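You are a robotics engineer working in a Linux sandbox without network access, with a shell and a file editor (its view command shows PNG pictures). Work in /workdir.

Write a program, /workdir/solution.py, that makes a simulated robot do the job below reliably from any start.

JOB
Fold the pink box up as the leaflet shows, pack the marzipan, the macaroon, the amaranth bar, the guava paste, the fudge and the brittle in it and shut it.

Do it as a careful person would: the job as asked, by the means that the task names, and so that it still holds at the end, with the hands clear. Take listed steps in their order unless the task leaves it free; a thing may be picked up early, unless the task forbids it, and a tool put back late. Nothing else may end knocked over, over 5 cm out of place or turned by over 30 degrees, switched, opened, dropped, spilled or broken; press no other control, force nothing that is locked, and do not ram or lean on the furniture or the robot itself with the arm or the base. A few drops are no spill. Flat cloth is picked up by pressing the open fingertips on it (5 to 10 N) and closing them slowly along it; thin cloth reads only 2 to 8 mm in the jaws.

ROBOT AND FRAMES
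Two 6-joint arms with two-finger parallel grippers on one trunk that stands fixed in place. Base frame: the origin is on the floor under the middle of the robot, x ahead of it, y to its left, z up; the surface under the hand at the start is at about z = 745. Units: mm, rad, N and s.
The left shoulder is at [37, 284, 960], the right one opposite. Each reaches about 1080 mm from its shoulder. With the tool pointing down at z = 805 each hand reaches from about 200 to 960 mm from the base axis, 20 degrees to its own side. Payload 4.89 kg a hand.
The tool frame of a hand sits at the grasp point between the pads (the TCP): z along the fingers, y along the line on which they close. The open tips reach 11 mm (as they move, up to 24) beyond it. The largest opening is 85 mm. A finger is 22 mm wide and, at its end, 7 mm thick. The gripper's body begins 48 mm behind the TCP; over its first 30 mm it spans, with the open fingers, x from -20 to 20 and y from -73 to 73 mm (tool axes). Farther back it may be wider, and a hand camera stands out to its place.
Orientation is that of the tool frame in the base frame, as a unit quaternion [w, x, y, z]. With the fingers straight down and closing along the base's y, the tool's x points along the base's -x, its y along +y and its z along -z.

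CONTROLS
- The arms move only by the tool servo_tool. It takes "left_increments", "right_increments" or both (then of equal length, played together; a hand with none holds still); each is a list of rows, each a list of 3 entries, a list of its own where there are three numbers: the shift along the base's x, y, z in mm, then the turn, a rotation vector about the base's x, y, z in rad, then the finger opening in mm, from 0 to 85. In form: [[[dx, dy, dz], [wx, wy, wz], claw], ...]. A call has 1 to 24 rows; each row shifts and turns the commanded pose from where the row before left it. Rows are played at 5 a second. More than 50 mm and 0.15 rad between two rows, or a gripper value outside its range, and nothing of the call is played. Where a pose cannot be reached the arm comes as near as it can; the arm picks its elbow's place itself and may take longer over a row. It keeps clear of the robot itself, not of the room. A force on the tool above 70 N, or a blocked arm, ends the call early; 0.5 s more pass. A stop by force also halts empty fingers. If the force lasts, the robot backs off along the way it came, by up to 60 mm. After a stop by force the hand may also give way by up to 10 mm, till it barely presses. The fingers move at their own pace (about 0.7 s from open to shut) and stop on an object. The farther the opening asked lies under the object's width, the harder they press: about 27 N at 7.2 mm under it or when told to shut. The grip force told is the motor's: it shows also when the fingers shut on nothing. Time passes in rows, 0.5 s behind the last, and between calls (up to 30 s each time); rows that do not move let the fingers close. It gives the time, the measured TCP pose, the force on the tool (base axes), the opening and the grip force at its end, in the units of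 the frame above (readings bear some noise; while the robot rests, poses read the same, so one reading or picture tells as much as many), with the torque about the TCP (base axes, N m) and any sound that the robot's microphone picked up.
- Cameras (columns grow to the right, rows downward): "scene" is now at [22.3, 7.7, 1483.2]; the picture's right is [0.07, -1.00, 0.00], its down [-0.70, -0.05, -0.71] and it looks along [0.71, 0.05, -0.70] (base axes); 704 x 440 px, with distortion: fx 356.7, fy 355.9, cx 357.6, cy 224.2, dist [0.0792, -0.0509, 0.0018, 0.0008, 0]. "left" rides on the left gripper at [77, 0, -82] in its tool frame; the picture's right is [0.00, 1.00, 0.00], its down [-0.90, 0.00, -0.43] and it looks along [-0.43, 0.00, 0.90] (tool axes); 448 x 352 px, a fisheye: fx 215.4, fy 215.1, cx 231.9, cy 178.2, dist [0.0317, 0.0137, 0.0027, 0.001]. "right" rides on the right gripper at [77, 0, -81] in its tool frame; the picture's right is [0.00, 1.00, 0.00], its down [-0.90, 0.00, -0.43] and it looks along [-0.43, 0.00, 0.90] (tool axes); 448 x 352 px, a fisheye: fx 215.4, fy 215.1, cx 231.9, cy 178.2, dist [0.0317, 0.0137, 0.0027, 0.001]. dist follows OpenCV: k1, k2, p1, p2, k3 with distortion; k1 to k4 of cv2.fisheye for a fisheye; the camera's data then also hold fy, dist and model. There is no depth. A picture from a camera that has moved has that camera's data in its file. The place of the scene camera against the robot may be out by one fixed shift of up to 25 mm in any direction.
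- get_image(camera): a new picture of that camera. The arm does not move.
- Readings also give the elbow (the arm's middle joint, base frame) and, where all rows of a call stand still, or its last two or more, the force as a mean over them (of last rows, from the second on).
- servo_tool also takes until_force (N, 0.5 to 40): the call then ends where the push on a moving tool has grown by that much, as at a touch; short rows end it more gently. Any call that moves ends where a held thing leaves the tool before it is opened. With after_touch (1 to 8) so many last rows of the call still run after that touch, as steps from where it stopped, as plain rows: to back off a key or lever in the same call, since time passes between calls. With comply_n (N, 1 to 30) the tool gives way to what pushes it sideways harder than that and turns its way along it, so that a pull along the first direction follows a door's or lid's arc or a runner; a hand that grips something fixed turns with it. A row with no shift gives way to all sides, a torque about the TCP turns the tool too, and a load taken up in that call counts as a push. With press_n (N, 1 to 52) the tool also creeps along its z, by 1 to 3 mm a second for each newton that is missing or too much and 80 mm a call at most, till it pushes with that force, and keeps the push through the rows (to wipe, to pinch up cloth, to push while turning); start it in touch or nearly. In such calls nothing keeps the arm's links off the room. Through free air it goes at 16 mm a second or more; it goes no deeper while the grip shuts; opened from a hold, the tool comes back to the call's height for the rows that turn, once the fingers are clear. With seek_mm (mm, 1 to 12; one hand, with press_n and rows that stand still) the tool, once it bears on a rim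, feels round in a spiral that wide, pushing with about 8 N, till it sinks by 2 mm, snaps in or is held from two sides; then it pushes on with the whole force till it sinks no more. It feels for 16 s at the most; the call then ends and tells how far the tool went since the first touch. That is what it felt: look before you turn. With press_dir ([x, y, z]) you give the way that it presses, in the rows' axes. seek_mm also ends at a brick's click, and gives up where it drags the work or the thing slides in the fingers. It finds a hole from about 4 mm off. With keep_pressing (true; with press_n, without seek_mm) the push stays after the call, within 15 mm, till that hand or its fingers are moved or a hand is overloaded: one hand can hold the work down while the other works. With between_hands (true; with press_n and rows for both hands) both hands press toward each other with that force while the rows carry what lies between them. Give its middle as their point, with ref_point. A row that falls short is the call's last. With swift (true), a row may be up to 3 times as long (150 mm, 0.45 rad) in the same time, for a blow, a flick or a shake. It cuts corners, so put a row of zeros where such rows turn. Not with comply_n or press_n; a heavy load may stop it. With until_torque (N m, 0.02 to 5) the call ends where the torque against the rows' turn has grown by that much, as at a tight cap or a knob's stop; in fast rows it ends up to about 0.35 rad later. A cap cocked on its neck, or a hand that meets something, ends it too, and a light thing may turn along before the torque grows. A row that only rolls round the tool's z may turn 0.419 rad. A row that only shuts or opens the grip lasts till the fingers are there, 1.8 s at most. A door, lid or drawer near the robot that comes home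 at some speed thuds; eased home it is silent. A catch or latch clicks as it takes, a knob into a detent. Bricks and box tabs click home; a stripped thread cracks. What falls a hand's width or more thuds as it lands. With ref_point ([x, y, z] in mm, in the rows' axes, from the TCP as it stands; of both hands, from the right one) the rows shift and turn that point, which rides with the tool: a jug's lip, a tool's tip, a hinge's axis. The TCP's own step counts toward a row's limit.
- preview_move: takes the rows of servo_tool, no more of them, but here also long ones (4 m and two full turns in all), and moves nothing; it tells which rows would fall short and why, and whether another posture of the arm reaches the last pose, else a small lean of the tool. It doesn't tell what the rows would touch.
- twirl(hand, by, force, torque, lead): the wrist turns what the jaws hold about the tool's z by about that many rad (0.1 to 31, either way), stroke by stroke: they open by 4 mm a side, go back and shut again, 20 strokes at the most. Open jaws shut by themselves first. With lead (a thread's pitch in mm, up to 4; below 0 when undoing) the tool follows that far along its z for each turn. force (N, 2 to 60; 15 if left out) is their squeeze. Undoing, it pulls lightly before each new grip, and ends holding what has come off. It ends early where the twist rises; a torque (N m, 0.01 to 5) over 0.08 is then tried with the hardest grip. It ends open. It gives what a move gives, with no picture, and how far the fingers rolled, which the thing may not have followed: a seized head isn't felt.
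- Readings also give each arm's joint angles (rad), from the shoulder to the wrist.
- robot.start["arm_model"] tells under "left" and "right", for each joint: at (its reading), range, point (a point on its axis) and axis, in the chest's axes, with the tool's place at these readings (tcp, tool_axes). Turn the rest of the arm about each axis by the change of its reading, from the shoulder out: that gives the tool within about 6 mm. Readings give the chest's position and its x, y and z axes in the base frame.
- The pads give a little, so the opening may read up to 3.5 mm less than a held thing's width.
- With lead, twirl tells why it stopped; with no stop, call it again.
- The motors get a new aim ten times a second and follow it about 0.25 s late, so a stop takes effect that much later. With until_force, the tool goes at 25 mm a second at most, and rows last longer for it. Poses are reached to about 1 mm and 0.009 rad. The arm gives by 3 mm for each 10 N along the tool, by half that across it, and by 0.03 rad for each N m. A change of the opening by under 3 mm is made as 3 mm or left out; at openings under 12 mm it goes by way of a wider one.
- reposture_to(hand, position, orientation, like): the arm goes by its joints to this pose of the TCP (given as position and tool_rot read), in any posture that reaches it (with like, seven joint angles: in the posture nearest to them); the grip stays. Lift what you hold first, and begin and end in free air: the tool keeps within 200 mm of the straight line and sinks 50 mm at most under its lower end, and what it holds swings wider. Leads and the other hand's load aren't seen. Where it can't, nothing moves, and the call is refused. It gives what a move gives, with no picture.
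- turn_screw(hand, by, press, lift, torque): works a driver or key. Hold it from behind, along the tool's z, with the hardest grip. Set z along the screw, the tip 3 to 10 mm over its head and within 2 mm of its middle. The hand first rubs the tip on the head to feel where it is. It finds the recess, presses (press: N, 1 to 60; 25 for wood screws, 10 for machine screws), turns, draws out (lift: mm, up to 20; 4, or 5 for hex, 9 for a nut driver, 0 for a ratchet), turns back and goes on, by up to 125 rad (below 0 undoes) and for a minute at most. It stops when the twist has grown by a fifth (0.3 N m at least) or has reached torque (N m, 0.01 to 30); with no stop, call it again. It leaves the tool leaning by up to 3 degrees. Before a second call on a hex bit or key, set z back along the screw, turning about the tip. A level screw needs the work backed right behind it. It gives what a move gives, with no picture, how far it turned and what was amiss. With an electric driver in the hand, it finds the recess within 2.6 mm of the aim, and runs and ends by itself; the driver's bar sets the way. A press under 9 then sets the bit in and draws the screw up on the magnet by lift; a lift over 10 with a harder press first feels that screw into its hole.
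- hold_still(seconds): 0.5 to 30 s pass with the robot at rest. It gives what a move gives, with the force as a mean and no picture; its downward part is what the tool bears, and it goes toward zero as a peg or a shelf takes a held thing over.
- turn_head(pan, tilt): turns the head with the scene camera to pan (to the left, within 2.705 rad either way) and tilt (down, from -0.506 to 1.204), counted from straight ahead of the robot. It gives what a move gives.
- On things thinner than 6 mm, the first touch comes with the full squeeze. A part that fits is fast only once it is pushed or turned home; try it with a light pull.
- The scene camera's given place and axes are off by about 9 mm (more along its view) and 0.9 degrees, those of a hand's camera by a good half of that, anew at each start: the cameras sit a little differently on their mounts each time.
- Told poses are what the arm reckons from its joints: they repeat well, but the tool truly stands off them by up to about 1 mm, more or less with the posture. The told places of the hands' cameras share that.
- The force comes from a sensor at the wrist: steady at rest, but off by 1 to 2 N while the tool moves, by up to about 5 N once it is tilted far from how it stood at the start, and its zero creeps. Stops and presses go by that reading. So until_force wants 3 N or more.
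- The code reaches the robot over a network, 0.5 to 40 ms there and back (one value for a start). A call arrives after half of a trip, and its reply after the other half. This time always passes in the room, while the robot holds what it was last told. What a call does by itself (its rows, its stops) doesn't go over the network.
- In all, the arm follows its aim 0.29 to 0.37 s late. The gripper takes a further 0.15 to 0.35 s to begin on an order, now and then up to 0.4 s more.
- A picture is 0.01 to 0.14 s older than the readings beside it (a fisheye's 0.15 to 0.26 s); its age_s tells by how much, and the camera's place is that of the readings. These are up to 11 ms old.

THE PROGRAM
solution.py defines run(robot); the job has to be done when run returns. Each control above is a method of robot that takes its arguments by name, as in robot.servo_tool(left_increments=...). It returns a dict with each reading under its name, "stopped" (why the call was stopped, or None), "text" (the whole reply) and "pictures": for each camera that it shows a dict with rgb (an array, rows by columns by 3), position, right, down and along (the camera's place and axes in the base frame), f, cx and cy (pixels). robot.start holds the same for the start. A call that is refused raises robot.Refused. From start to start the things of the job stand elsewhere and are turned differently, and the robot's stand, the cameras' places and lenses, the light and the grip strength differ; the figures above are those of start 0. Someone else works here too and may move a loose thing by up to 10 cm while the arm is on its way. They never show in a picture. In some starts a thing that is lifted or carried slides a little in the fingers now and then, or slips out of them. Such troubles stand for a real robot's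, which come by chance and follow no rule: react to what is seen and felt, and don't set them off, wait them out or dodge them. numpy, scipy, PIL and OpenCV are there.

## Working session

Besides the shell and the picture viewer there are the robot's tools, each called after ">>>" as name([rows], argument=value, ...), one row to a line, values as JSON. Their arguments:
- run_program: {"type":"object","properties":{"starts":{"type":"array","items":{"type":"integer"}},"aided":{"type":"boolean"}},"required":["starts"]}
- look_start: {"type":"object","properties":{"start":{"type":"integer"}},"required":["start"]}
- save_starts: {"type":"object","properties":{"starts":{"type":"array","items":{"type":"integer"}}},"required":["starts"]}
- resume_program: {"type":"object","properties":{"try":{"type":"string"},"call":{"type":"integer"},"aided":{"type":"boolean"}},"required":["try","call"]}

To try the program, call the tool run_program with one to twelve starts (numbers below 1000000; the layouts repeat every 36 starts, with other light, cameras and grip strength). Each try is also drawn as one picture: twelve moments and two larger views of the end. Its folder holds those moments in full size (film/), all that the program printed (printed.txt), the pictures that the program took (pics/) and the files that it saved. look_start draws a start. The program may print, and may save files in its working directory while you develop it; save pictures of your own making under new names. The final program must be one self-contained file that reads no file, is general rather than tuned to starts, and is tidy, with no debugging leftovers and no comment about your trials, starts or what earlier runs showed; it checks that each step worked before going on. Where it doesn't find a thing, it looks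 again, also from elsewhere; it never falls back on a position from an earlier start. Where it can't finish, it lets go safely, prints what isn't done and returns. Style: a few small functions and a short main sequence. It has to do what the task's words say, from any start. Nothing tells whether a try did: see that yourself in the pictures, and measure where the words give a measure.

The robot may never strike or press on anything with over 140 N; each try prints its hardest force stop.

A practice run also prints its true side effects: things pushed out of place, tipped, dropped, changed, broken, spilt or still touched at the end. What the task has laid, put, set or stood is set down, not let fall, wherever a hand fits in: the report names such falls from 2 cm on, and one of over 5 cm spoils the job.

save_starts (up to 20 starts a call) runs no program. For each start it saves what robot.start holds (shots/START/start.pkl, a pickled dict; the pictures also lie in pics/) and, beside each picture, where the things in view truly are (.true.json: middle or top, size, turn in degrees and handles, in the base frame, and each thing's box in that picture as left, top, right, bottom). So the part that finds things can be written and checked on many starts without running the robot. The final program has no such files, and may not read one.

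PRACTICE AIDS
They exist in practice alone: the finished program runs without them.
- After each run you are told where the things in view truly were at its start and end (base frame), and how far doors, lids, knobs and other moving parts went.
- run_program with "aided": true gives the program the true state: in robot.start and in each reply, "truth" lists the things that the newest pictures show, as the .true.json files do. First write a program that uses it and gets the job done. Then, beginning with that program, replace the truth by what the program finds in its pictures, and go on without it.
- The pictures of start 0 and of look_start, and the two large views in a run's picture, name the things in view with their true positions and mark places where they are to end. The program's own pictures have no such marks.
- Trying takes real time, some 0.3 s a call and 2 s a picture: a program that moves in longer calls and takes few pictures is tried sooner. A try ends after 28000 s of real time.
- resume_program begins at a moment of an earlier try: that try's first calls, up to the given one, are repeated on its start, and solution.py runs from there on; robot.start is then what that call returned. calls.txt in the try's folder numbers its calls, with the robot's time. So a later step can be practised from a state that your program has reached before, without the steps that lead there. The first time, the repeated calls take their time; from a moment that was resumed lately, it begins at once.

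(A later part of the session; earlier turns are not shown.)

```bash
cd /workdir; cat runs/022_start5/log.txt | sed 's/ |r \[[^]]*\] F\[[^]]*\] g[0-9]* box/ box/' | awk '/LOOK/{sub(/\|l.*g[0-9]+ box/,"box")}1' | cut -c1-150 | grep -v "^   z"
```

```text
edge 579.0 VAR 0
['stopped', 'text', 'every row is in reach', 'truth', 'pictures'] every row is in reach
['stopped', 'text', 'right hand would fall short', 'truth', 'pictures'] right hand would fall short: row 1, 2 (row 1: joint 3 at its end (1 is at the 
[1.9] LOOK survey box 730 310 y-28 
goal [683.         298.28671711 -15.        ]
[8.1] touch |l [824 487 3] F[-2 0 6] g0 box 730 310 y-28 
[10.9] dragged |l [737 492 2] F[4 0 9] g0 box 699 304 y-21 
[16.5] LOOK calib box 698 304 y-21 
[19.4] LOOK calib box 698 304 y-21 
[24.2] LOOK calib box 698 304 y-21 
[29.2] hold box 698 304 y-21 
[31.4] LOOK held box 698 304 y-21 
[38.9] over |l [-45 12 29] F[-4 0 7] g31 box 702 304 y-22 lbe=-4 lfe=-4 ls=137 
[46.4] LOOK side box 702 304 y-22 ls=79 
[51.5] edge [138.7  13.    0.9] |l [109 13 4] F[14 2 0] g62 box 701 304 y-21 ls=79 rs=2 
[53.4] peeled |l [91 12 40] F[10 1 3] g62 box 701 304 y-21 ls=79 rs=47 
[60.0] over |l [47 10 30] F[3 0 5] g31 box 701 304 y-21 ls=79 rbe=-2 rfe=-2 rs=135 
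[67.7] LOOK side box 701 304 y-21 ls=79 rs=78 
[72.7] ear over |l [83 67 19] F[2 2 0] g15 box 700 305 y-21 ls=79 rbe=164 rs=94 
[79.5] ear over |l [-84 67 18] F[-2 0 1] g16 box 701 304 y-21 lbe=161 ls=92 rs=78 
[82.2] LOOK back ears box 701 304 y-21 lbe=85 ls=79 rs=78 
   ASTRAY right [ -0.6  -0.1 -11.5]
[92.3] hold |l [0 34 7] F[-6 -6 30] g0 box 701 304 y-21 lbe=85 ls=79 rbe=87 rs=78 
[92.3] LOOK swapped box 701 304 y-21 lbe=85 ls=79 rbe=87 rs=78 
[98.2] ear over box 701 304 y-22 lbe=85 ls=79 rbe=87 rfe=157 rs=91 
   STOPPED stopped in row 23 (right hand): the held thing left the tool; the commanded pose is now th
[106.3] ear over box 704 304 y-21 lbe=85 lfe=160 ls=90 rbe=87 rs=79 
[109.7] LOOK front ears box 704 304 y-21 lbe=85 lfe=86 ls=80 rbe=87 rfe=84 rs=79 
   ASTRAY left [-1.4 -0.4 -4.4]
[116.0] side grip |l [-92 35 16] F[0 0 0] g3 box 704 304 y-21 lbe=85 lfe=86 ls=90 rfe=84 
[122.9] box lifted |l [-91 35 49] F[0 -1 0] g3 box 703 304 y-21 z766 t9 lbe=85 lfe=86 ls=81 rfe=84 
[128.1] box down |l [-92 36 16] F[-3 -3 18] g3 box 704 305 y-21 fw=7 iw=3 lbe=85 lfe=86 ls=90 rfe=84 wt=4 
[131.1] front up box 705 305 y-21 fw=85 iw=5 lbe=85 lfe=89 ls=90 rfe=88 wt=6 
[133.8] LOOK front raised box 705 305 y-21 fw=40 lbe=85 lfe=86 ls=90 rfe=84 
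[138.1] rolled box 705 305 y-21 fw=91 iw=13 lbe=85 lfe=104 ls=90 rfe=106 rs=86 wt=73 
[140.3] pushed box 705 305 y-21 fw=90 iw=42 lbe=85 lfe=90 ls=90 rfe=90 rs=90 wt=97 
[146.2] LOOK front rolled box 705 305 y-21 fw=50 iw=20 lbe=85 lfe=87 ls=90 rfe=84 wt=54 
[149.7] wall up box 706 306 y-20 fw=84 iw=20 lbe=85 lfe=89 ls=90 rfe=93 wt=49 
   STOPPED stopped in row 14 (right hand): the held thing left the tool; the commanded pose is now th
[154.3] fold 148 box 706 306 y-20 fw=88 iw=49 lbe=85 lfe=90 ls=90 rfe=90 wt=97 
[156.8] gap 14 box 706 304 y-21 z751 t3 fw=89 iw=85 lbe=85 lfe=90 ls=92 rfe=90 wt=81 
[158.5] gap 10.5 box 706 304 y-21 z751 t3 fw=89 iw=98 lbe=85 lfe=90 ls=92 rfe=90 wt=74 
[160.5] clamped box 706 304 y-21 z750 t2 fw=90 iw=110 lbe=85 lfe=90 ls=92 rfe=90 wt=70 
[162.2] slid box 706 304 y-21 fw=90 iw=110 lbe=85 lfe=90 ls=90 rfe=90 wt=70 
[163.7] slid box 706 304 y-21 fw=90 iw=110 lbe=85 lfe=90 ls=90 rfe=90 wt=70 
[165.2] slid box 706 304 y-21 fw=90 iw=108 lbe=85 lfe=90 ls=90 rfe=90 wt=72 
[167.7] opened box 706 304 y-21 fw=90 iw=104 lbe=85 lfe=90 ls=90 rfe=90 wt=75 
[169.7] clamped box 706 304 y-21 fw=90 iw=104 lbe=85 lfe=90 ls=90 rfe=90 wt=76 
[171.4] slid box 706 304 y-21 fw=90 iw=104 lbe=85 lfe=90 ls=90 rfe=90 wt=76 
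[172.9] slid box 706 304 y-21 fw=90 iw=104 lbe=85 lfe=90 ls=90 rfe=90 wt=76 
[174.4] slid box 706 304 y-21 fw=90 iw=103 lbe=85 lfe=90 ls=90 rfe=90 wt=77 
[177.1] opened box 706 304 y-21 fw=90 iw=101 lbe=85 lfe=90 ls=90 rfe=90 wt=78 
[179.1] clamped box 706 305 y-21 fw=90 iw=102 lbe=85 lfe=90 ls=90 rfe=90 wt=78 
[180.8] slid box 706 305 y-21 fw=90 iw=102 lbe=85 lfe=90 ls=90 rfe=90 wt=78 
[182.3] slid box 706 305 y-21 fw=90 iw=102 lbe=85 lfe=90 ls=90 rfe=90 wt=78 
   NOTE ['heard: click, click']
[183.8] slid box 706 305 y-21 fw=90 iw=100 lbe=85 lfe=90 ls=90 rfe=90 wt=80 
[186.3] opened box 706 305 y-21 fw=90 iw=99 lbe=85 lfe=90 ls=90 rfe=90 wt=80 
[188.6] LOOK front locked box 706 305 y-21 fw=90 iw=99 lbe=85 lfe=90 ls=90 rs=89 wt=80 
goal [691.         210.49975694  20.        ]
[202.2] carried box 692 211 y20 fw=90 iw=100 lfe=90 ls=90 rs=89 wt=80 
[204.5] LOOK turned box 692 210 y20 fw=90 iw=99 ls=90 rs=89 wt=80 
[208.9] hold box 692 210 y20 fw=90 iw=89 lbe=85 ls=90 rbe=86 rs=89 wt=90 
[208.9] LOOK held box 692 210 y20 fw=90 iw=89 lbe=85 lfe=90 ls=90 rbe=86 rs=89 wt=90 
[216.0] lid up |l [-101 96 103] F[0 3 0] g0 box 696 211 y19 bw=90 fw=89 iw=88 lbe=90 lfe=90 llw=4 ls=90 rs=89 wt=91 
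[222.9] LOOK back box 696 211 y19 bw=34 iw=88 lbe=86 lfe=90 ls=90 rbe=87 rs=89 wt=91 
[230.9] pinch |l [-113 259 111] F[-4 -1 4] g3 box 695 211 y19 iw=88 lfe=90 ls=90 rbe=87 rs=89 wt=91 
[237.4] twisted |l [-84 243 131] F[0 -3 2] g3 box 695 211 y19 iw=88 lfe=90 llw=99 ls=90 lid=6 rbe=87 rs=89 wt=91 
[241.3] LOOK twisted box 695 211 y19 bw=36 fw=89 iw=88 lbe=86 lfe=90 ls=90 rbe=87 rs=89 wt=91 
[249.0] caught |l [-101 83 196] F[0 0 1] g85 box 695 211 y19 bw=87 fw=89 iw=88 lfe=90 llw=52 ls=90 lid=6 rs=89 wt=91 
[253.1] squeezed |l [-67 89 196] F[-4 0 0] g9 box 695 211 y19 bw=87 fw=89 iw=88 lfe=90 llw=167 ls=90 lid=6 rs=89 wt=91 
[263.0] LOOK squeezed box 695 211 y19 bw=35 iw=88 lbe=86 lfe=90 ls=90 rbe=87 rs=89 wt=91 
[268.7] pinch |l [112 242 130] F[0 -3 3] g3 box 695 210 y19 iw=88 lfe=90 ls=90 rbe=87 rs=89 wt=91 
[275.3] twisted |l [82 225 149] F[1 -2 2] g3 box 695 211 y19 iw=88 lfe=90 ls=90 lid=8 rbe=87 rlw=100 rs=89 wt=91 
[279.1] LOOK twisted box 695 210 y19 bw=36 fw=89 iw=88 lbe=86 lfe=90 ls=90 rbe=87 rs=89 wt=91 
[286.9] caught |l [99 82 196] F[0 0 2] g85 box 695 210 y19 fw=89 iw=88 lfe=90 ls=90 lid=6 rlw=52 rs=89 wt=91 
[291.0] squeezed |l [66 89 197] F[3 0 4] g8 box 694 210 y19 fw=89 iw=88 lfe=90 ls=90 lid=8 rlw=169 rs=89 wt=91 
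[299.1] LOOK squeezed box 694 210 y19 fw=89 iw=88 lbe=86 lfe=90 ls=90 rbe=87 rs=89 wt=91 
[303.8] pinch |l [-1 277 174] F[1 -3 3] g3 box 694 210 y19 fw=89 iw=88 lfe=90 ls=90 rs=89 wt=91 
[307.5] twisted |l [-1 298 109] F[1 6 2] g3 box 694 210 y19 fw=89 iw=88 lfe=90 ls=90 lf=110 rs=89 wt=91 
[309.9] LOOK twisted box 694 210 y19 fw=89 iw=88 lbe=86 lfe=90 ls=90 lf=56 rbe=87 rs=89 wt=91 
[316.5] caught |l [-2 72 242] F[-2 -2 4] g85 box 694 210 y19 bw=87 fw=89 iw=88 lfe=90 ls=90 lid=6 lf=56 rs=89 wt=91 
[321.2] squeezed |l [-2 89 205] F[-1 1 2] g7 box 695 210 y19 fw=89 iw=88 lfe=90 llw=93 ls=90 lid=8 lf=172 rs=89 wt=91 
[331.0] LOOK squeezed box 695 210 y19 fw=89 iw=88 lfe=90 ls=90 lf=102 rbe=87 rs=89 wt=91 
   ASTRAY right [ 0.4  0.2 -8.3]
[334.5] LOOK open box 695 210 y19 fw=89 iw=88 lfe=90 ls=90 lf=102 rbe=87 rs=89 wt=91 
   grip marzipan 40.6 4.2
[349.2] down marzipan box 695 210 y19 fw=89 iw=88 lfe=90 ls=89 lf=102 rbe=87 rs=89 wt=91 
[353.8] LOOK packed marzipan box 695 210 y19 fw=89 iw=88 lbe=86 lfe=90 ls=89 lf=102 rs=89 wt=91 
   at marzipan [ 37. -28.  11.] 0.0 0
   grip macaroon 42.9 17.1
[365.8] down macaroon box 695 210 y19 bw=35 fw=89 iw=88 lbe=86 ls=89 lf=102 rs=89 wt=91 
[370.1] LOOK packed macaroon box 695 210 y19 fw=89 iw=88 lbe=86 lfe=90 ls=89 lf=102 rs=89 wt=91 
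   at macaroon [-34. -27.  13.] -2.0 0
   grip amaranth bar 33.9 21.4
[382.6] down amaranth bar box 695 210 y19 bw=35 fw=89 iw=88 ls=89 lf=102 rbe=87 rs=89 wt=91 
[387.2] LOOK packed amaranth bar box 695 210 y19 fw=89 iw=88 lbe=86 lfe=90 ls=89 lf=102 rs=89 wt=91 
   at amaranth bar [37.  3. 12.] 19.0 0
   STOPPED stopped in row 1 (right hand): the held thing left the tool; the commanded pose is now the
   grip guava paste 28.8 2.8
[401.4] down guava paste box 695 210 y19 bw=35 fw=89 iw=88 lbe=85 ls=89 lf=102 rs=89 wt=91 
[406.0] LOOK packed guava paste box 695 210 y19 fw=89 iw=88 lbe=85 lfe=90 ls=89 lf=102 rs=89 wt=91 
   at guava paste [-35.   2.  12.] 19.0 0
   grip fudge 29.1 17.4
[418.9] down fudge box 695 210 y19 bw=35 iw=88 lbe=85 ls=89 lf=102 rbe=87 rs=89 wt=91 
[423.9] LOOK packed fudge box 695 210 y19 fw=89 iw=88 lbe=85 lfe=90 ls=89 lf=102 rs=89 wt=91 
   at fudge [36. 58. 12.] 18.0 0
   grip brittle 32.0 16.7
[437.0] down brittle box 695 210 y19 bw=35 iw=88 lbe=85 ls=89 lf=102 rbe=87 rs=89 wt=91 
[442.0] LOOK packed brittle box 695 210 y19 fw=89 iw=88 lbe=85 lfe=90 ls=89 lf=102 rs=89 wt=91 
   at brittle [-34.  57.  11.] 19.0 0
[450.2] shut 160 |l [-2 -59 112] F[0 0 2] g0 box 694 211 y19 fw=89 iw=88 lfe=90 llw=93 lid=69 lf=102 rlw=95 wt=91 
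[451.9] shut 166 |l [-2 -64 96] F[0 0 2] g0 box 694 211 y19 fw=89 iw=88 llw=93 ls=89 lid=75 lf=102 rlw=95 rs=89 wt=91 
[453.5] shut 172 |l [-3 -68 79] F[0 0 2] g0 box 694 211 y19 fw=89 iw=88 llw=93 ls=89 lid=81 lf=102 rlw=95 rs=89 wt=91 
[454.9] shut 177 |l [-3 -70 65] F[0 0 2] g0 box 694 211 y19 fw=89 iw=88 llw=93 ls=89 lid=86 lf=101 rlw=95 rs=89 wt=91 
[456.2] shut 180 |l [-3 -70 56] F[0 -1 1] g0 box 694 211 y19 fw=89 iw=88 llw=93 ls=89 lid=89 lf=101 rlw=95 rs=89 wt=91 
[457.3] pressed |l [-3 -70 50] F[0 0 1] g0 box 694 211 y19 fw=89 iw=88 llw=93 ls=89 lid=91 lf=101 rlw=95 rs=89 wt=91 
[466.3] LOOK shut box 694 211 y19 fw=89 iw=88 llw=93 ls=89 lid=54 lf=101 rlw=95 wt=91 
[487.0] LOOK later box 694 211 y19 fw=89 iw=88 llw=93 ls=89 lid=54 lf=101 rlw=95 wt=91 
```

```bash
cd /workdir; f(){ cat runs/022_start$1/log.txt | awk '/LOOK/{sub(/\|l.*g[0-9]+ box/,"box")}1' | sed -E 's/ (lbe|rbe|ls|rs|lfe|rfe)=[0-9]+//g' | cut -c1-130; }; f 0 | sed -n '/fold 148/,/carried/p'; echo; f 28 | sed -n '/fold 148/,/LOOK open/p' | grep -v -E "slid|clamped"; f 28 | grep -E "grip | at |shut|pressed"; f 2 | sed -n '/LOOK swapped/,/LOOK front raised/p'; grep -n "" runs/022_start5/calls.txt | sed -n '1,3p;215,232p' | cut -c1-120
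```

```text
[158.2] fold 148 |r [8 -83 26] F[2 1 12] g32 box 708 210 y-11 fw=89 iw=107 wt=34 
[161.4] gap 14 |r [6 -92 26] F[-2 1 -3] g15 box 707 209 y-12 z750 t2 fw=90 iw=120 wt=48 
[163.1] gap 10.5 |r [6 -93 27] F[-1 3 -3] g12 box 707 209 y-12 z750 t2 fw=90 iw=123 wt=50 
[165.2] clamped |r [6 -94 26] F[-1 2 -2] g9 box 707 209 y-12 z750 t2 fw=91 iw=122 wt=57 
[166.9] slid |r [7 -95 24] F[-2 -1 6] g9 box 707 209 y-12 z748 t1 fw=90 iw=121 wt=59 
[168.5] slid |r [8 -94 22] F[-2 -2 14] g9 box 707 209 y-12 fw=90 iw=120 wt=59 
[170.0] slid |r [8 -94 22] F[-5 -5 24] g9 box 707 209 y-12 fw=90 iw=120 wt=59 
[172.5] opened |r [7 -94 27] F[0 3 -2] g20 box 707 209 y-12 z748 t1 fw=90 iw=116 wt=52 
[174.6] clamped |r [7 -95 26] F[-1 2 -1] g9 box 707 209 y-12 z748 t1 fw=91 iw=121 wt=58 
[176.3] slid |r [7 -95 24] F[-1 -1 8] g9 box 707 209 y-12 fw=90 iw=120 wt=59 
[177.8] slid |r [7 -95 24] F[-5 -4 20] g9 box 707 209 y-12 fw=90 iw=120 wt=59 
[179.3] slid |r [7 -94 24] F[-7 -7 28] g9 box 707 209 y-12 fw=90 iw=120 wt=60 
[181.8] opened |r [7 -93 26] F[0 3 -2] g20 box 707 209 y-12 z748 t1 fw=90 iw=115 wt=52 
[183.9] clamped |r [7 -95 26] F[-2 0 0] g9 box 707 209 y-12 z748 t1 fw=91 iw=121 wt=58 
[185.6] slid |r [7 -95 25] F[-3 -2 9] g9 box 708 209 y-12 fw=90 iw=120 wt=59 
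[187.1] slid |r [8 -94 25] F[-3 -4 19] g9 box 708 209 y-12 fw=90 iw=120 wt=59 
[188.6] slid |r [8 -94 24] F[-6 -7 29] g9 box 708 209 y-12 fw=90 iw=120 wt=60 
[191.1] opened |r [7 -94 26] F[0 3 -1] g20 box 708 209 y-12 z748 t1 fw=90 iw=115 wt=52 
[193.5] LOOK front locked box 708 209 y-12 fw=52 iw=72 wt=34 
goal [689. 170.  20.]
[205.6] carried |r [7 -94 22] F[0 1 2] g0 box 728 182 y-5 fw=23 iw=94 wt=78 

[155.9] fold 148 |r [7 -82 21] F[-2 2 3] g30 box 774 254 y-2 fw=90 iw=49 wt=97 
[158.4] gap 14 |r [6 -89 25] F[-3 7 -5] g20 box 774 252 y-3 z751 t3 fw=89 iw=73 wt=89 
[160.1] gap 10.5 |r [6 -91 26] F[-2 6 -4] g18 box 774 252 y-3 z751 t3 fw=89 iw=85 wt=82 
[169.9] opened |r [8 -93 28] F[0 1 0] g19 box 775 252 y-3 fw=90 iw=104 wt=75 
   NOTE ['heard: click, click']
[179.1] opened |r [8 -93 28] F[0 1 0] g20 box 775 252 y-3 fw=90 iw=99 wt=80 
[181.5] LOOK front locked box 775 252 y-3 fw=90 iw=99 wt=80 
goal [746.   170.    25.94]
[193.5] carried |r [8 -94 22] F[0 0 -1] g10 box 747 170 y26 fw=90 iw=100 wt=80 
[195.8] LOOK turned box 747 169 y26 fw=90 iw=99 wt=80 
[200.2] hold |r [12 -22 6] F[-5 0 30] g0 box 747 169 y26 fw=90 iw=89 wt=90 
[200.2] LOOK held box 747 169 y26 fw=90 iw=89 wt=90 
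[207.0] lid up |l [-100 97 104] F[-4 4 2] g0 box 751 170 y25 bw=90 fw=89 iw=88 llw=3 wt=91 
[214.8] LOOK back box 750 170 y25 fw=89 iw=88 wt=91 
[220.4] pinch |l [-113 96 197] F[0 1 1] g3 box 750 170 y25 bw=34 fw=89 iw=88 wt=91 
   NOTE ['the right wrist leant on something, up to 36 N', 'hardest press of base, trunk or arm so far: 36 N']
   NOTE ['the right wrist leant on something, up to 33 N', 'hardest press of base, trunk or arm so far: 36 N']
[227.1] twisted |l [-91 71 199] F[-33 9 6] g3 box 750 170 y25 bw=34 fw=89 iw=88 wt=91 
   NOTE ['the right wrist leant on something, up to 33 N', 'hardest press of base, trunk or arm so far: 36 N']
[228.6] LOOK twisted box 750 170 y25 bw=34 fw=89 iw=88 wt=91 
   NOTE ['the right wrist leant on something, up to 32 N', 'hardest press of base, trunk or arm so far: 36 N']
   NOTE ['hardest press of base, trunk or arm so far: 36 N']
[235.8] caught |l [-103 142 229] F[-2 1 3] g85 box 750 169 y25 bw=34 fw=89 iw=88 wt=91 
   NOTE ['hardest press of base, trunk or arm so far: 36 N']
   ASTRAY left [-30.4  44.6  31.8]
   NOTE ['hardest press of base, trunk or arm so far: 36 N']
[241.8] squeezed |l [-78 158 232] F[-2 -1 2] g9 box 750 169 y25 bw=34 fw=89 iw=88 wt=91 
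   NOTE ['hardest press of base, trunk or arm so far: 36 N']
   NOTE ['hardest press of base, trunk or arm so far: 36 N']
   NOTE ['hardest press of base, trunk or arm so far: 36 N']
[251.6] LOOK squeezed box 750 169 y25 fw=89 iw=88 wt=91 
   NOTE ['hardest press of base, trunk or arm so far: 36 N']
   NOTE ['hardest press of base, trunk or arm so far: 36 N']
[256.5] pinch |l [112 275 81] F[-3 1 -2] g3 box 750 169 y25 fw=89 iw=88 wt=91 
   NOTE ['hardest press of base, trunk or arm so far: 36 N']
   NOTE ['hardest press of base, trunk or arm so far: 36 N']
[263.1] twisted |l [83 265 104] F[2 2 1] g3 box 750 169 y25 fw=89 iw=88 rlw=99 wt=91 
   NOTE ['hardest press of base, trunk or arm so far: 36 N']
[267.0] LOOK twisted box 750 169 y25 bw=30 fw=89 iw=88 wt=91 
   NOTE ['hardest press of base, trunk or arm so far: 36 N']
   NOTE ['hardest press of base, trunk or arm so far: 36 N']
[274.5] caught |l [100 84 195] F[1 1 -1] g85 box 750 169 y25 fw=89 iw=88 lid=6 rlw=52 wt=91 
   NOTE ['hardest press of base, trunk or arm so far: 36 N']
[278.6] squeezed |l [68 90 195] F[7 -1 -2] g11 box 750 169 y25 fw=89 iw=88 lid=6 rlw=162 wt=91 
   NOTE ['hardest press of base, trunk or arm so far: 36 N']
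   NOTE ['hardest press of base, trunk or arm so far: 36 N']
   NOTE ['hardest press of base, trunk or arm so far: 36 N']
[287.1] LOOK squeezed box 750 169 y26 bw=34 fw=89 iw=88 wt=91 
   NOTE ['hardest press of base, trunk or arm so far: 36 N']
   NOTE ['hardest press of base, trunk or arm so far: 36 N']
[292.6] pinch |l [-1 287 164] F[-2 1 -1] g3 box 750 169 y25 fw=89 iw=88 wt=91 
   NOTE ['hardest press of base, trunk or arm so far: 36 N']
[296.3] twisted |l [0 303 97] F[-2 -3 0] g3 box 750 169 y25 fw=89 iw=88 lf=110 rlw=92 wt=91 
   NOTE ['hardest press of base, trunk or arm so far: 36 N']
[298.8] LOOK twisted box 750 169 y25 fw=89 iw=88 lf=55 wt=91 
   NOTE ['hardest press of base, trunk or arm so far: 36 N']
   NOTE ['hardest press of base, trunk or arm so far: 36 N']
[305.5] caught |l [-2 75 241] F[-1 3 -1] g85 box 750 169 y25 bw=86 fw=89 iw=88 lid=6 lf=55 wt=91 
   NOTE ['hardest press of base, trunk or arm so far: 36 N']
[309.6] squeezed |l [-1 91 205] F[-1 1 3] g7 box 750 169 y25 fw=89 iw=88 lid=9 lf=172 rlw=92 wt=91 
   NOTE ['hardest press of base, trunk or arm so far: 36 N']
   NOTE ['hardest press of base, trunk or arm so far: 36 N']
[319.4] LOOK squeezed box 750 169 y25 fw=89 iw=88 lf=102 wt=91 
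   NOTE ['hardest press of base, trunk or arm so far: 36 N']
   ASTRAY right [ 0.6 -0.  -9.1]
   NOTE ['hardest press of base, trunk or arm so far: 36 N']
   NOTE ['hardest press of base, trunk or arm so far: 36 N']
[322.8] LOOK open box 749 168 y25 fw=89 iw=88 lf=102 wt=91 
['stopped', 'text', 'right hand would fall short', 'truth', 'pictures'] right hand would fall short: row 1, 2 (row 1: joint 3 at i
[117.6] side grip |l [-91 35 17] F[-1 1 0] g3 box 772 252 y-3 
   grip marzipan 41.3 3.7
   at marzipan [ 37. -27.  11.] -78.0 0
   grip macaroon 42.9 17.6
   at macaroon [-34. -27.  13.] -88.0 0
   grip amaranth bar 33.9 19.1
   at amaranth bar [35.  1. 12.] -155.0 0
   grip guava paste 29.2 2.5
   at guava paste [-36.   1.  12.] -155.0 0
   grip fudge 28.1 16.9
   at fudge [35. 59. 12.] -155.0 0
   grip brittle 32.0 18.9
   at brittle [-37.  58.  11.] -155.0 0
[443.3] shut 160 |l [-1 -56 112] F[0 1 1] g0 |r [-22 -105 27] F[-1 1 -1] g0 box 749 169 y25 fw=89 iw=88 lid=69 lf=101 rlw=92 wt=91
[445.0] shut 166 |l [-1 -61 95] F[-1 1 1] g0 |r [-22 -105 27] F[-1 1 -1] g0 box 749 169 y25 fw=89 iw=88 lid=75 lf=101 rlw=92 wt=91
[446.6] shut 172 |l [-1 -65 78] F[1 1 2] g0 |r [-22 -105 27] F[-1 1 -1] g0 box 749 169 y25 fw=89 iw=88 llw=-2 lid=81 lf=101 rlw=92
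[448.0] shut 177 |l [-1 -67 64] F[0 0 3] g0 |r [-22 -105 27] F[-1 1 -2] g0 box 749 169 y25 fw=89 iw=88 llw=-10 lid=86 lf=101 rlw=9
[449.3] shut 180 |l [-1 -67 57] F[0 2 4] g0 |r [-22 -105 27] F[-1 1 -2] g0 box 749 169 y25 fw=89 iw=88 llw=-15 lid=88 lf=101 rlw=9
[451.0] pressed |l [-2 -67 54] F[1 1 3] g0 |r [-22 -105 28] F[-1 1 -1] g0 box 749 169 y25 fw=89 iw=88 llw=-17 lid=89 lf=101 rlw=92
[459.7] LOOK shut box 749 169 y25 fw=89 iw=88 lid=53 lf=101 rlw=92 wt=91 
[92.7] LOOK swapped box 823 222 y-1 
   ASTRAY right [-17.3 -49.7  77.2]
[95.2] ear over |r [67 -118 95] F[1 0 0] g16 box 823 222 y-1 
   ASTRAY right [-12.9 -44.9  12.2]
[103.9] ear over |r [-82 -66 19] F[-1 0 0] g16 box 825 223 y-1 
[107.2] LOOK front ears box 826 223 y0 
   ASTRAY left [-0.7 -0.5 -4.3]
[114.1] side grip |l [-92 36 17] F[1 1 0] g3 box 826 224 y0 
[120.9] box lifted |l [-92 36 49] F[0 1 -1] g3 |r [8 -189 58] F[1 -1 0] g60 box 825 223 y0 z766 t9 
[125.8] box down |l [-92 36 16] F[-4 2 18] g3 |r [8 -165 24] F[2 -3 -1] g61 box 826 224 y0 z748 t1 fw=2 iw=7 wt=8 
[129.5] front up |r [9 -68 88] F[-1 0 1] g60 box 828 225 y1 wt=27 
[132.1] LOOK front raised box 828 225 y1 wt=27 
1:1 0.1 s preview_move
2:2 0.1 s preview_move
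3:3 1.9 s servo_tool
215:215 342.7 s get_image
216:216 345.3 s servo_tool
217:217 345.3 s get_image
218:218 347.3 s servo_tool
219:219 349.2 s servo_tool
220:220 351.1 s servo_tool
221:221 353.8 s servo_tool
222:222 353.8 s get_image
223:223 353.9 s get_image
224:224 353.9 s get_image
225:225 356.1 s servo_tool
226:226 356.2 s get_image
227:227 357.9 s servo_tool
228:228 359.4 s servo_tool
229:229 360.6 s servo_tool
230:230 360.7 s get_image
231:231 362.8 s servo_tool
232:232 362.8 s get_image
```

View /workdir/runs/022_start5/film.png

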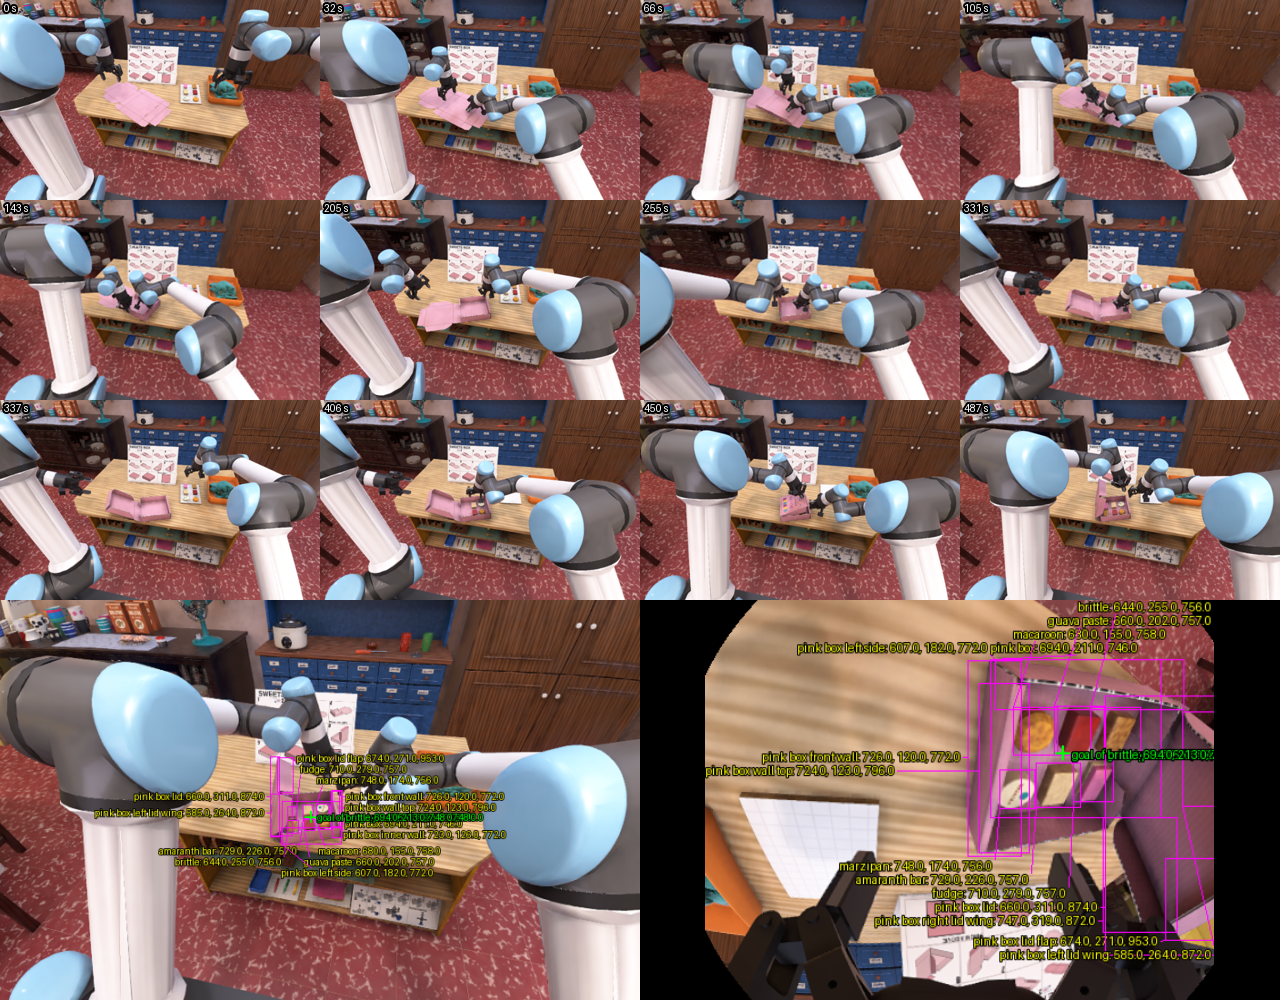

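```bash
cd /workdir && cat src/a_core.py && cat mk
```

```text
"""Fold the pink box, pack the six sweets in it and shut it.

Lengths are in mm and angles in degrees. The box frame has its origin on the table under the
middle of the floor, Y toward the lid, Z up, and X toward the side that is far from the robot.
"""
import re

import cv2
import numpy as np
from scipy.spatial.transform import Rotation

LEFT, RIGHT = HANDS = ("left", "right")
EX, EY, UP = np.eye(3)
DOWN = np.diag([-1.0, 1.0, -1.0])       # fingers down, closing along y, camera toward -x
STAY = (None, None)                     # a waypoint that only lets time pass
TABLE_Z = 745.0
SHOULDER = {LEFT: np.array([60.0, 420.0]), RIGHT: np.array([60.0, -420.0])}


class Failed(Exception):
    """A step that did not work."""


# ---------------------------------------------------------------- geometry

def vec(*values):
    return np.array(values, float)


def sin(angle):
    return np.sin(np.radians(angle))


def cos(angle):
    return np.cos(np.radians(angle))


def heading(v):
    return np.degrees(np.arctan2(v[1], v[0]))


def wrap(angle, period=360):
    return (angle + period / 2) % period - period / 2


def rx(a):
    return np.array([[1, 0, 0], [0, cos(a), -sin(a)], [0, sin(a), cos(a)]])


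def ry(a):
    return np.array([[cos(a), 0, sin(a)], [0, 1, 0], [-sin(a), 0, cos(a)]])


def rz(a):
    return np.array([[cos(a), -sin(a), 0], [sin(a), cos(a), 0], [0, 0, 1]])


def tip(gap, finger=0, edge=0):
    """A point at the fingers' ends in the tool frame: between them, or on the pad of finger +-1."""
    reach = np.interp(gap, [0, 20, 40, 60, 73, 85], [24.1, 24.3, 22.6, 19.1, 15.6, 11.2])
    return vec(edge, finger * gap / 2, reach)


# ---------------------------------------------------------------- moving the arms

class Arms:
    """Moves the hands through waypoints (point, orientation, opening, spot of the tool that goes
    to the point), given in the working frame. None keeps what was there before."""

    def __init__(self, robot):
        self.robot, self.last, self.clicks = robot, robot.start, 0
        self.aim = {hand: self.pose(hand) for hand in HANDS}
        self.claw = {hand: min(85.0, self.gap(hand)) for hand in HANDS}
        self.set_frame((0, 0, 0), TABLE_Z)

    def set_frame(self, place, z=None):
        self.origin = vec(place[0], place[1], self.origin[2] if z is None else z)
        self.axes = rz(place[2])

    def pose(self, hand):
        w, x, y, z = self.last[hand + "_tool_rot"]
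        return vec(*self.last[hand + "_position"]), Rotation.from_quat([x, y, z, w]).as_matrix()

    def gap(self, hand):
        return max(0.0, self.last[hand + "_finger_gap"])

    def force(self, hand):
        return self.axes.T @ self.last[hand + "_force"]

    def where(self, hand, spot):
        position, turn = self.pose(hand)
        return self.axes.T @ (position + turn @ spot - self.origin)

    def note(self, reply):
        self.last = reply
        self.clicks += sum(line.count("click") for line in reply["text"].splitlines() if "heard" in line)
        trace(self, reply)  #dev

    def wait(self, seconds):
        self.note(self.robot.hold_still(seconds=seconds))

    def settle(self, hand):
        """Takes the pose that the hand rests at as the one that it was told."""
        self.wait(0.5)
        self.aim[hand] = self.pose(hand)

    def poses(self, hand, way, step, turn):
        """Cuts waypoints into poses that lie one row apart."""
        (position, rot), claw, out = self.aim[hand], self.claw[hand], []
        for point, orient, gap, spot in (tuple(w) + (None,) * (4 - len(w)) for w in way):
            claw = claw if gap is None else float(gap)
            rot2 = rot if orient is None else self.axes @ orient
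            spot = tip(claw) if spot is None else spot
            position2 = position if point is None else self.origin + self.axes @ point - rot2 @ spot
            shift, swing = position2 - position, Rotation.from_matrix(rot2 @ rot.T).as_rotvec()
            count = max(1, int(np.ceil(max(np.linalg.norm(shift) / step, np.linalg.norm(swing) / turn))))
            out += [(position + shift * k, Rotation.from_rotvec(swing * k).as_matrix() @ rot, claw)
                    for k in np.arange(1, count + 1) / count]
            position, rot = position2, rot2
        return out

    def rows(self, hand, poses):
        out = []
        for position, rot, claw in poses:
            shift = position - self.aim[hand][0]
            swing = Rotation.from_matrix(rot @ self.aim[hand][1].T).as_rotvec()
            shift *= min(1, 49.9 / (np.linalg.norm(shift) + 1e-9))
            swing *= min(1, 0.149 / (np.linalg.norm(swing) + 1e-9))
            out.append([shift.tolist(), swing.tolist(), claw])
            self.aim[hand] = self.aim[hand][0] + shift, Rotation.from_rotvec(swing).as_matrix() @ self.aim[hand][1]
            self.claw[hand] = claw
        return out

    def move(self, ways, step=45.0, turn=0.14, **options):
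        """Plays the ways of one or both hands; tells whether a touch ended them."""
        plan = {hand: self.poses(hand, way, step, turn) for hand, way in ways.items()}
        length = max(len(poses) for poses in plan.values())
        plan = {hand: poses + poses[-1:] * (length - len(poses)) for hand, poses in plan.items()}
        done = resumed = 0
        while done < length:
            rows = {hand + "_increments": self.rows(hand, poses[done:done + 24]) for hand, poses in plan.items()}
            self.note(self.robot.servo_tool(**rows, **options))
            why = self.last["stopped"]
            if not why:
                done += 24
                continue
            self.aim.update({hand: self.pose(hand) for hand in plan})
            if "held thing" in why and resumed < 6:     # card that slides off a pad counts as that
                done, resumed = done + int(re.search(r"row (\d+)", why).group(1)) - 1, resumed + 1
            elif "until_force" in options:
                return True
            else:
                raise Failed("an arm was stopped: " + why)
        for hand in plan:
            astray = np.linalg.norm(self.pose(hand)[0] - self.aim[hand][0])
            if astray > 4 and np.linalg.norm(self.force(hand)) < 3 and "press_n" not in options:
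                say("   ASTRAY", hand, (self.pose(hand)[0] - self.aim[hand][0]).round(1))  #dev
                self.settle(hand)
        return False

    def go(self, hand, *way, **options):
        return self.move({hand: way}, **options)

    def offset(self, hand, by, gap=None):
        """The waypoint that lies so far from where the hand was last sent."""
        return self.axes.T @ (self.aim[hand][0] - self.origin) + by, None, gap, vec(0, 0, 0)

    def shift(self, hand, by, gap=None, **options):
        return self.go(hand, self.offset(hand, by, gap), **options)

    def press(self, hand, newtons, way=-UP, rows=3, **options):
        self.go(hand, *[STAY] * rows, press_n=newtons, press_dir=(self.axes @ way).tolist(), **options)

    def bear_down(self, hand, newtons):
        """Keeps a hand that touches the work pressing on it while the other one moves."""
        self.shift(hand, -UP * newtons / 3.1, step=6)
        self.press(hand, newtons, keep_pressing=True)

    def lift_off(self, hand, height, gap=None):
        self.shift(hand, UP * height, gap)
        self.settle(hand)
#!/bin/bash
cd /workdir; cat src/a_core.py src/b_see${1}.py src/c_job.py src/z_dev.py > solution.py
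```

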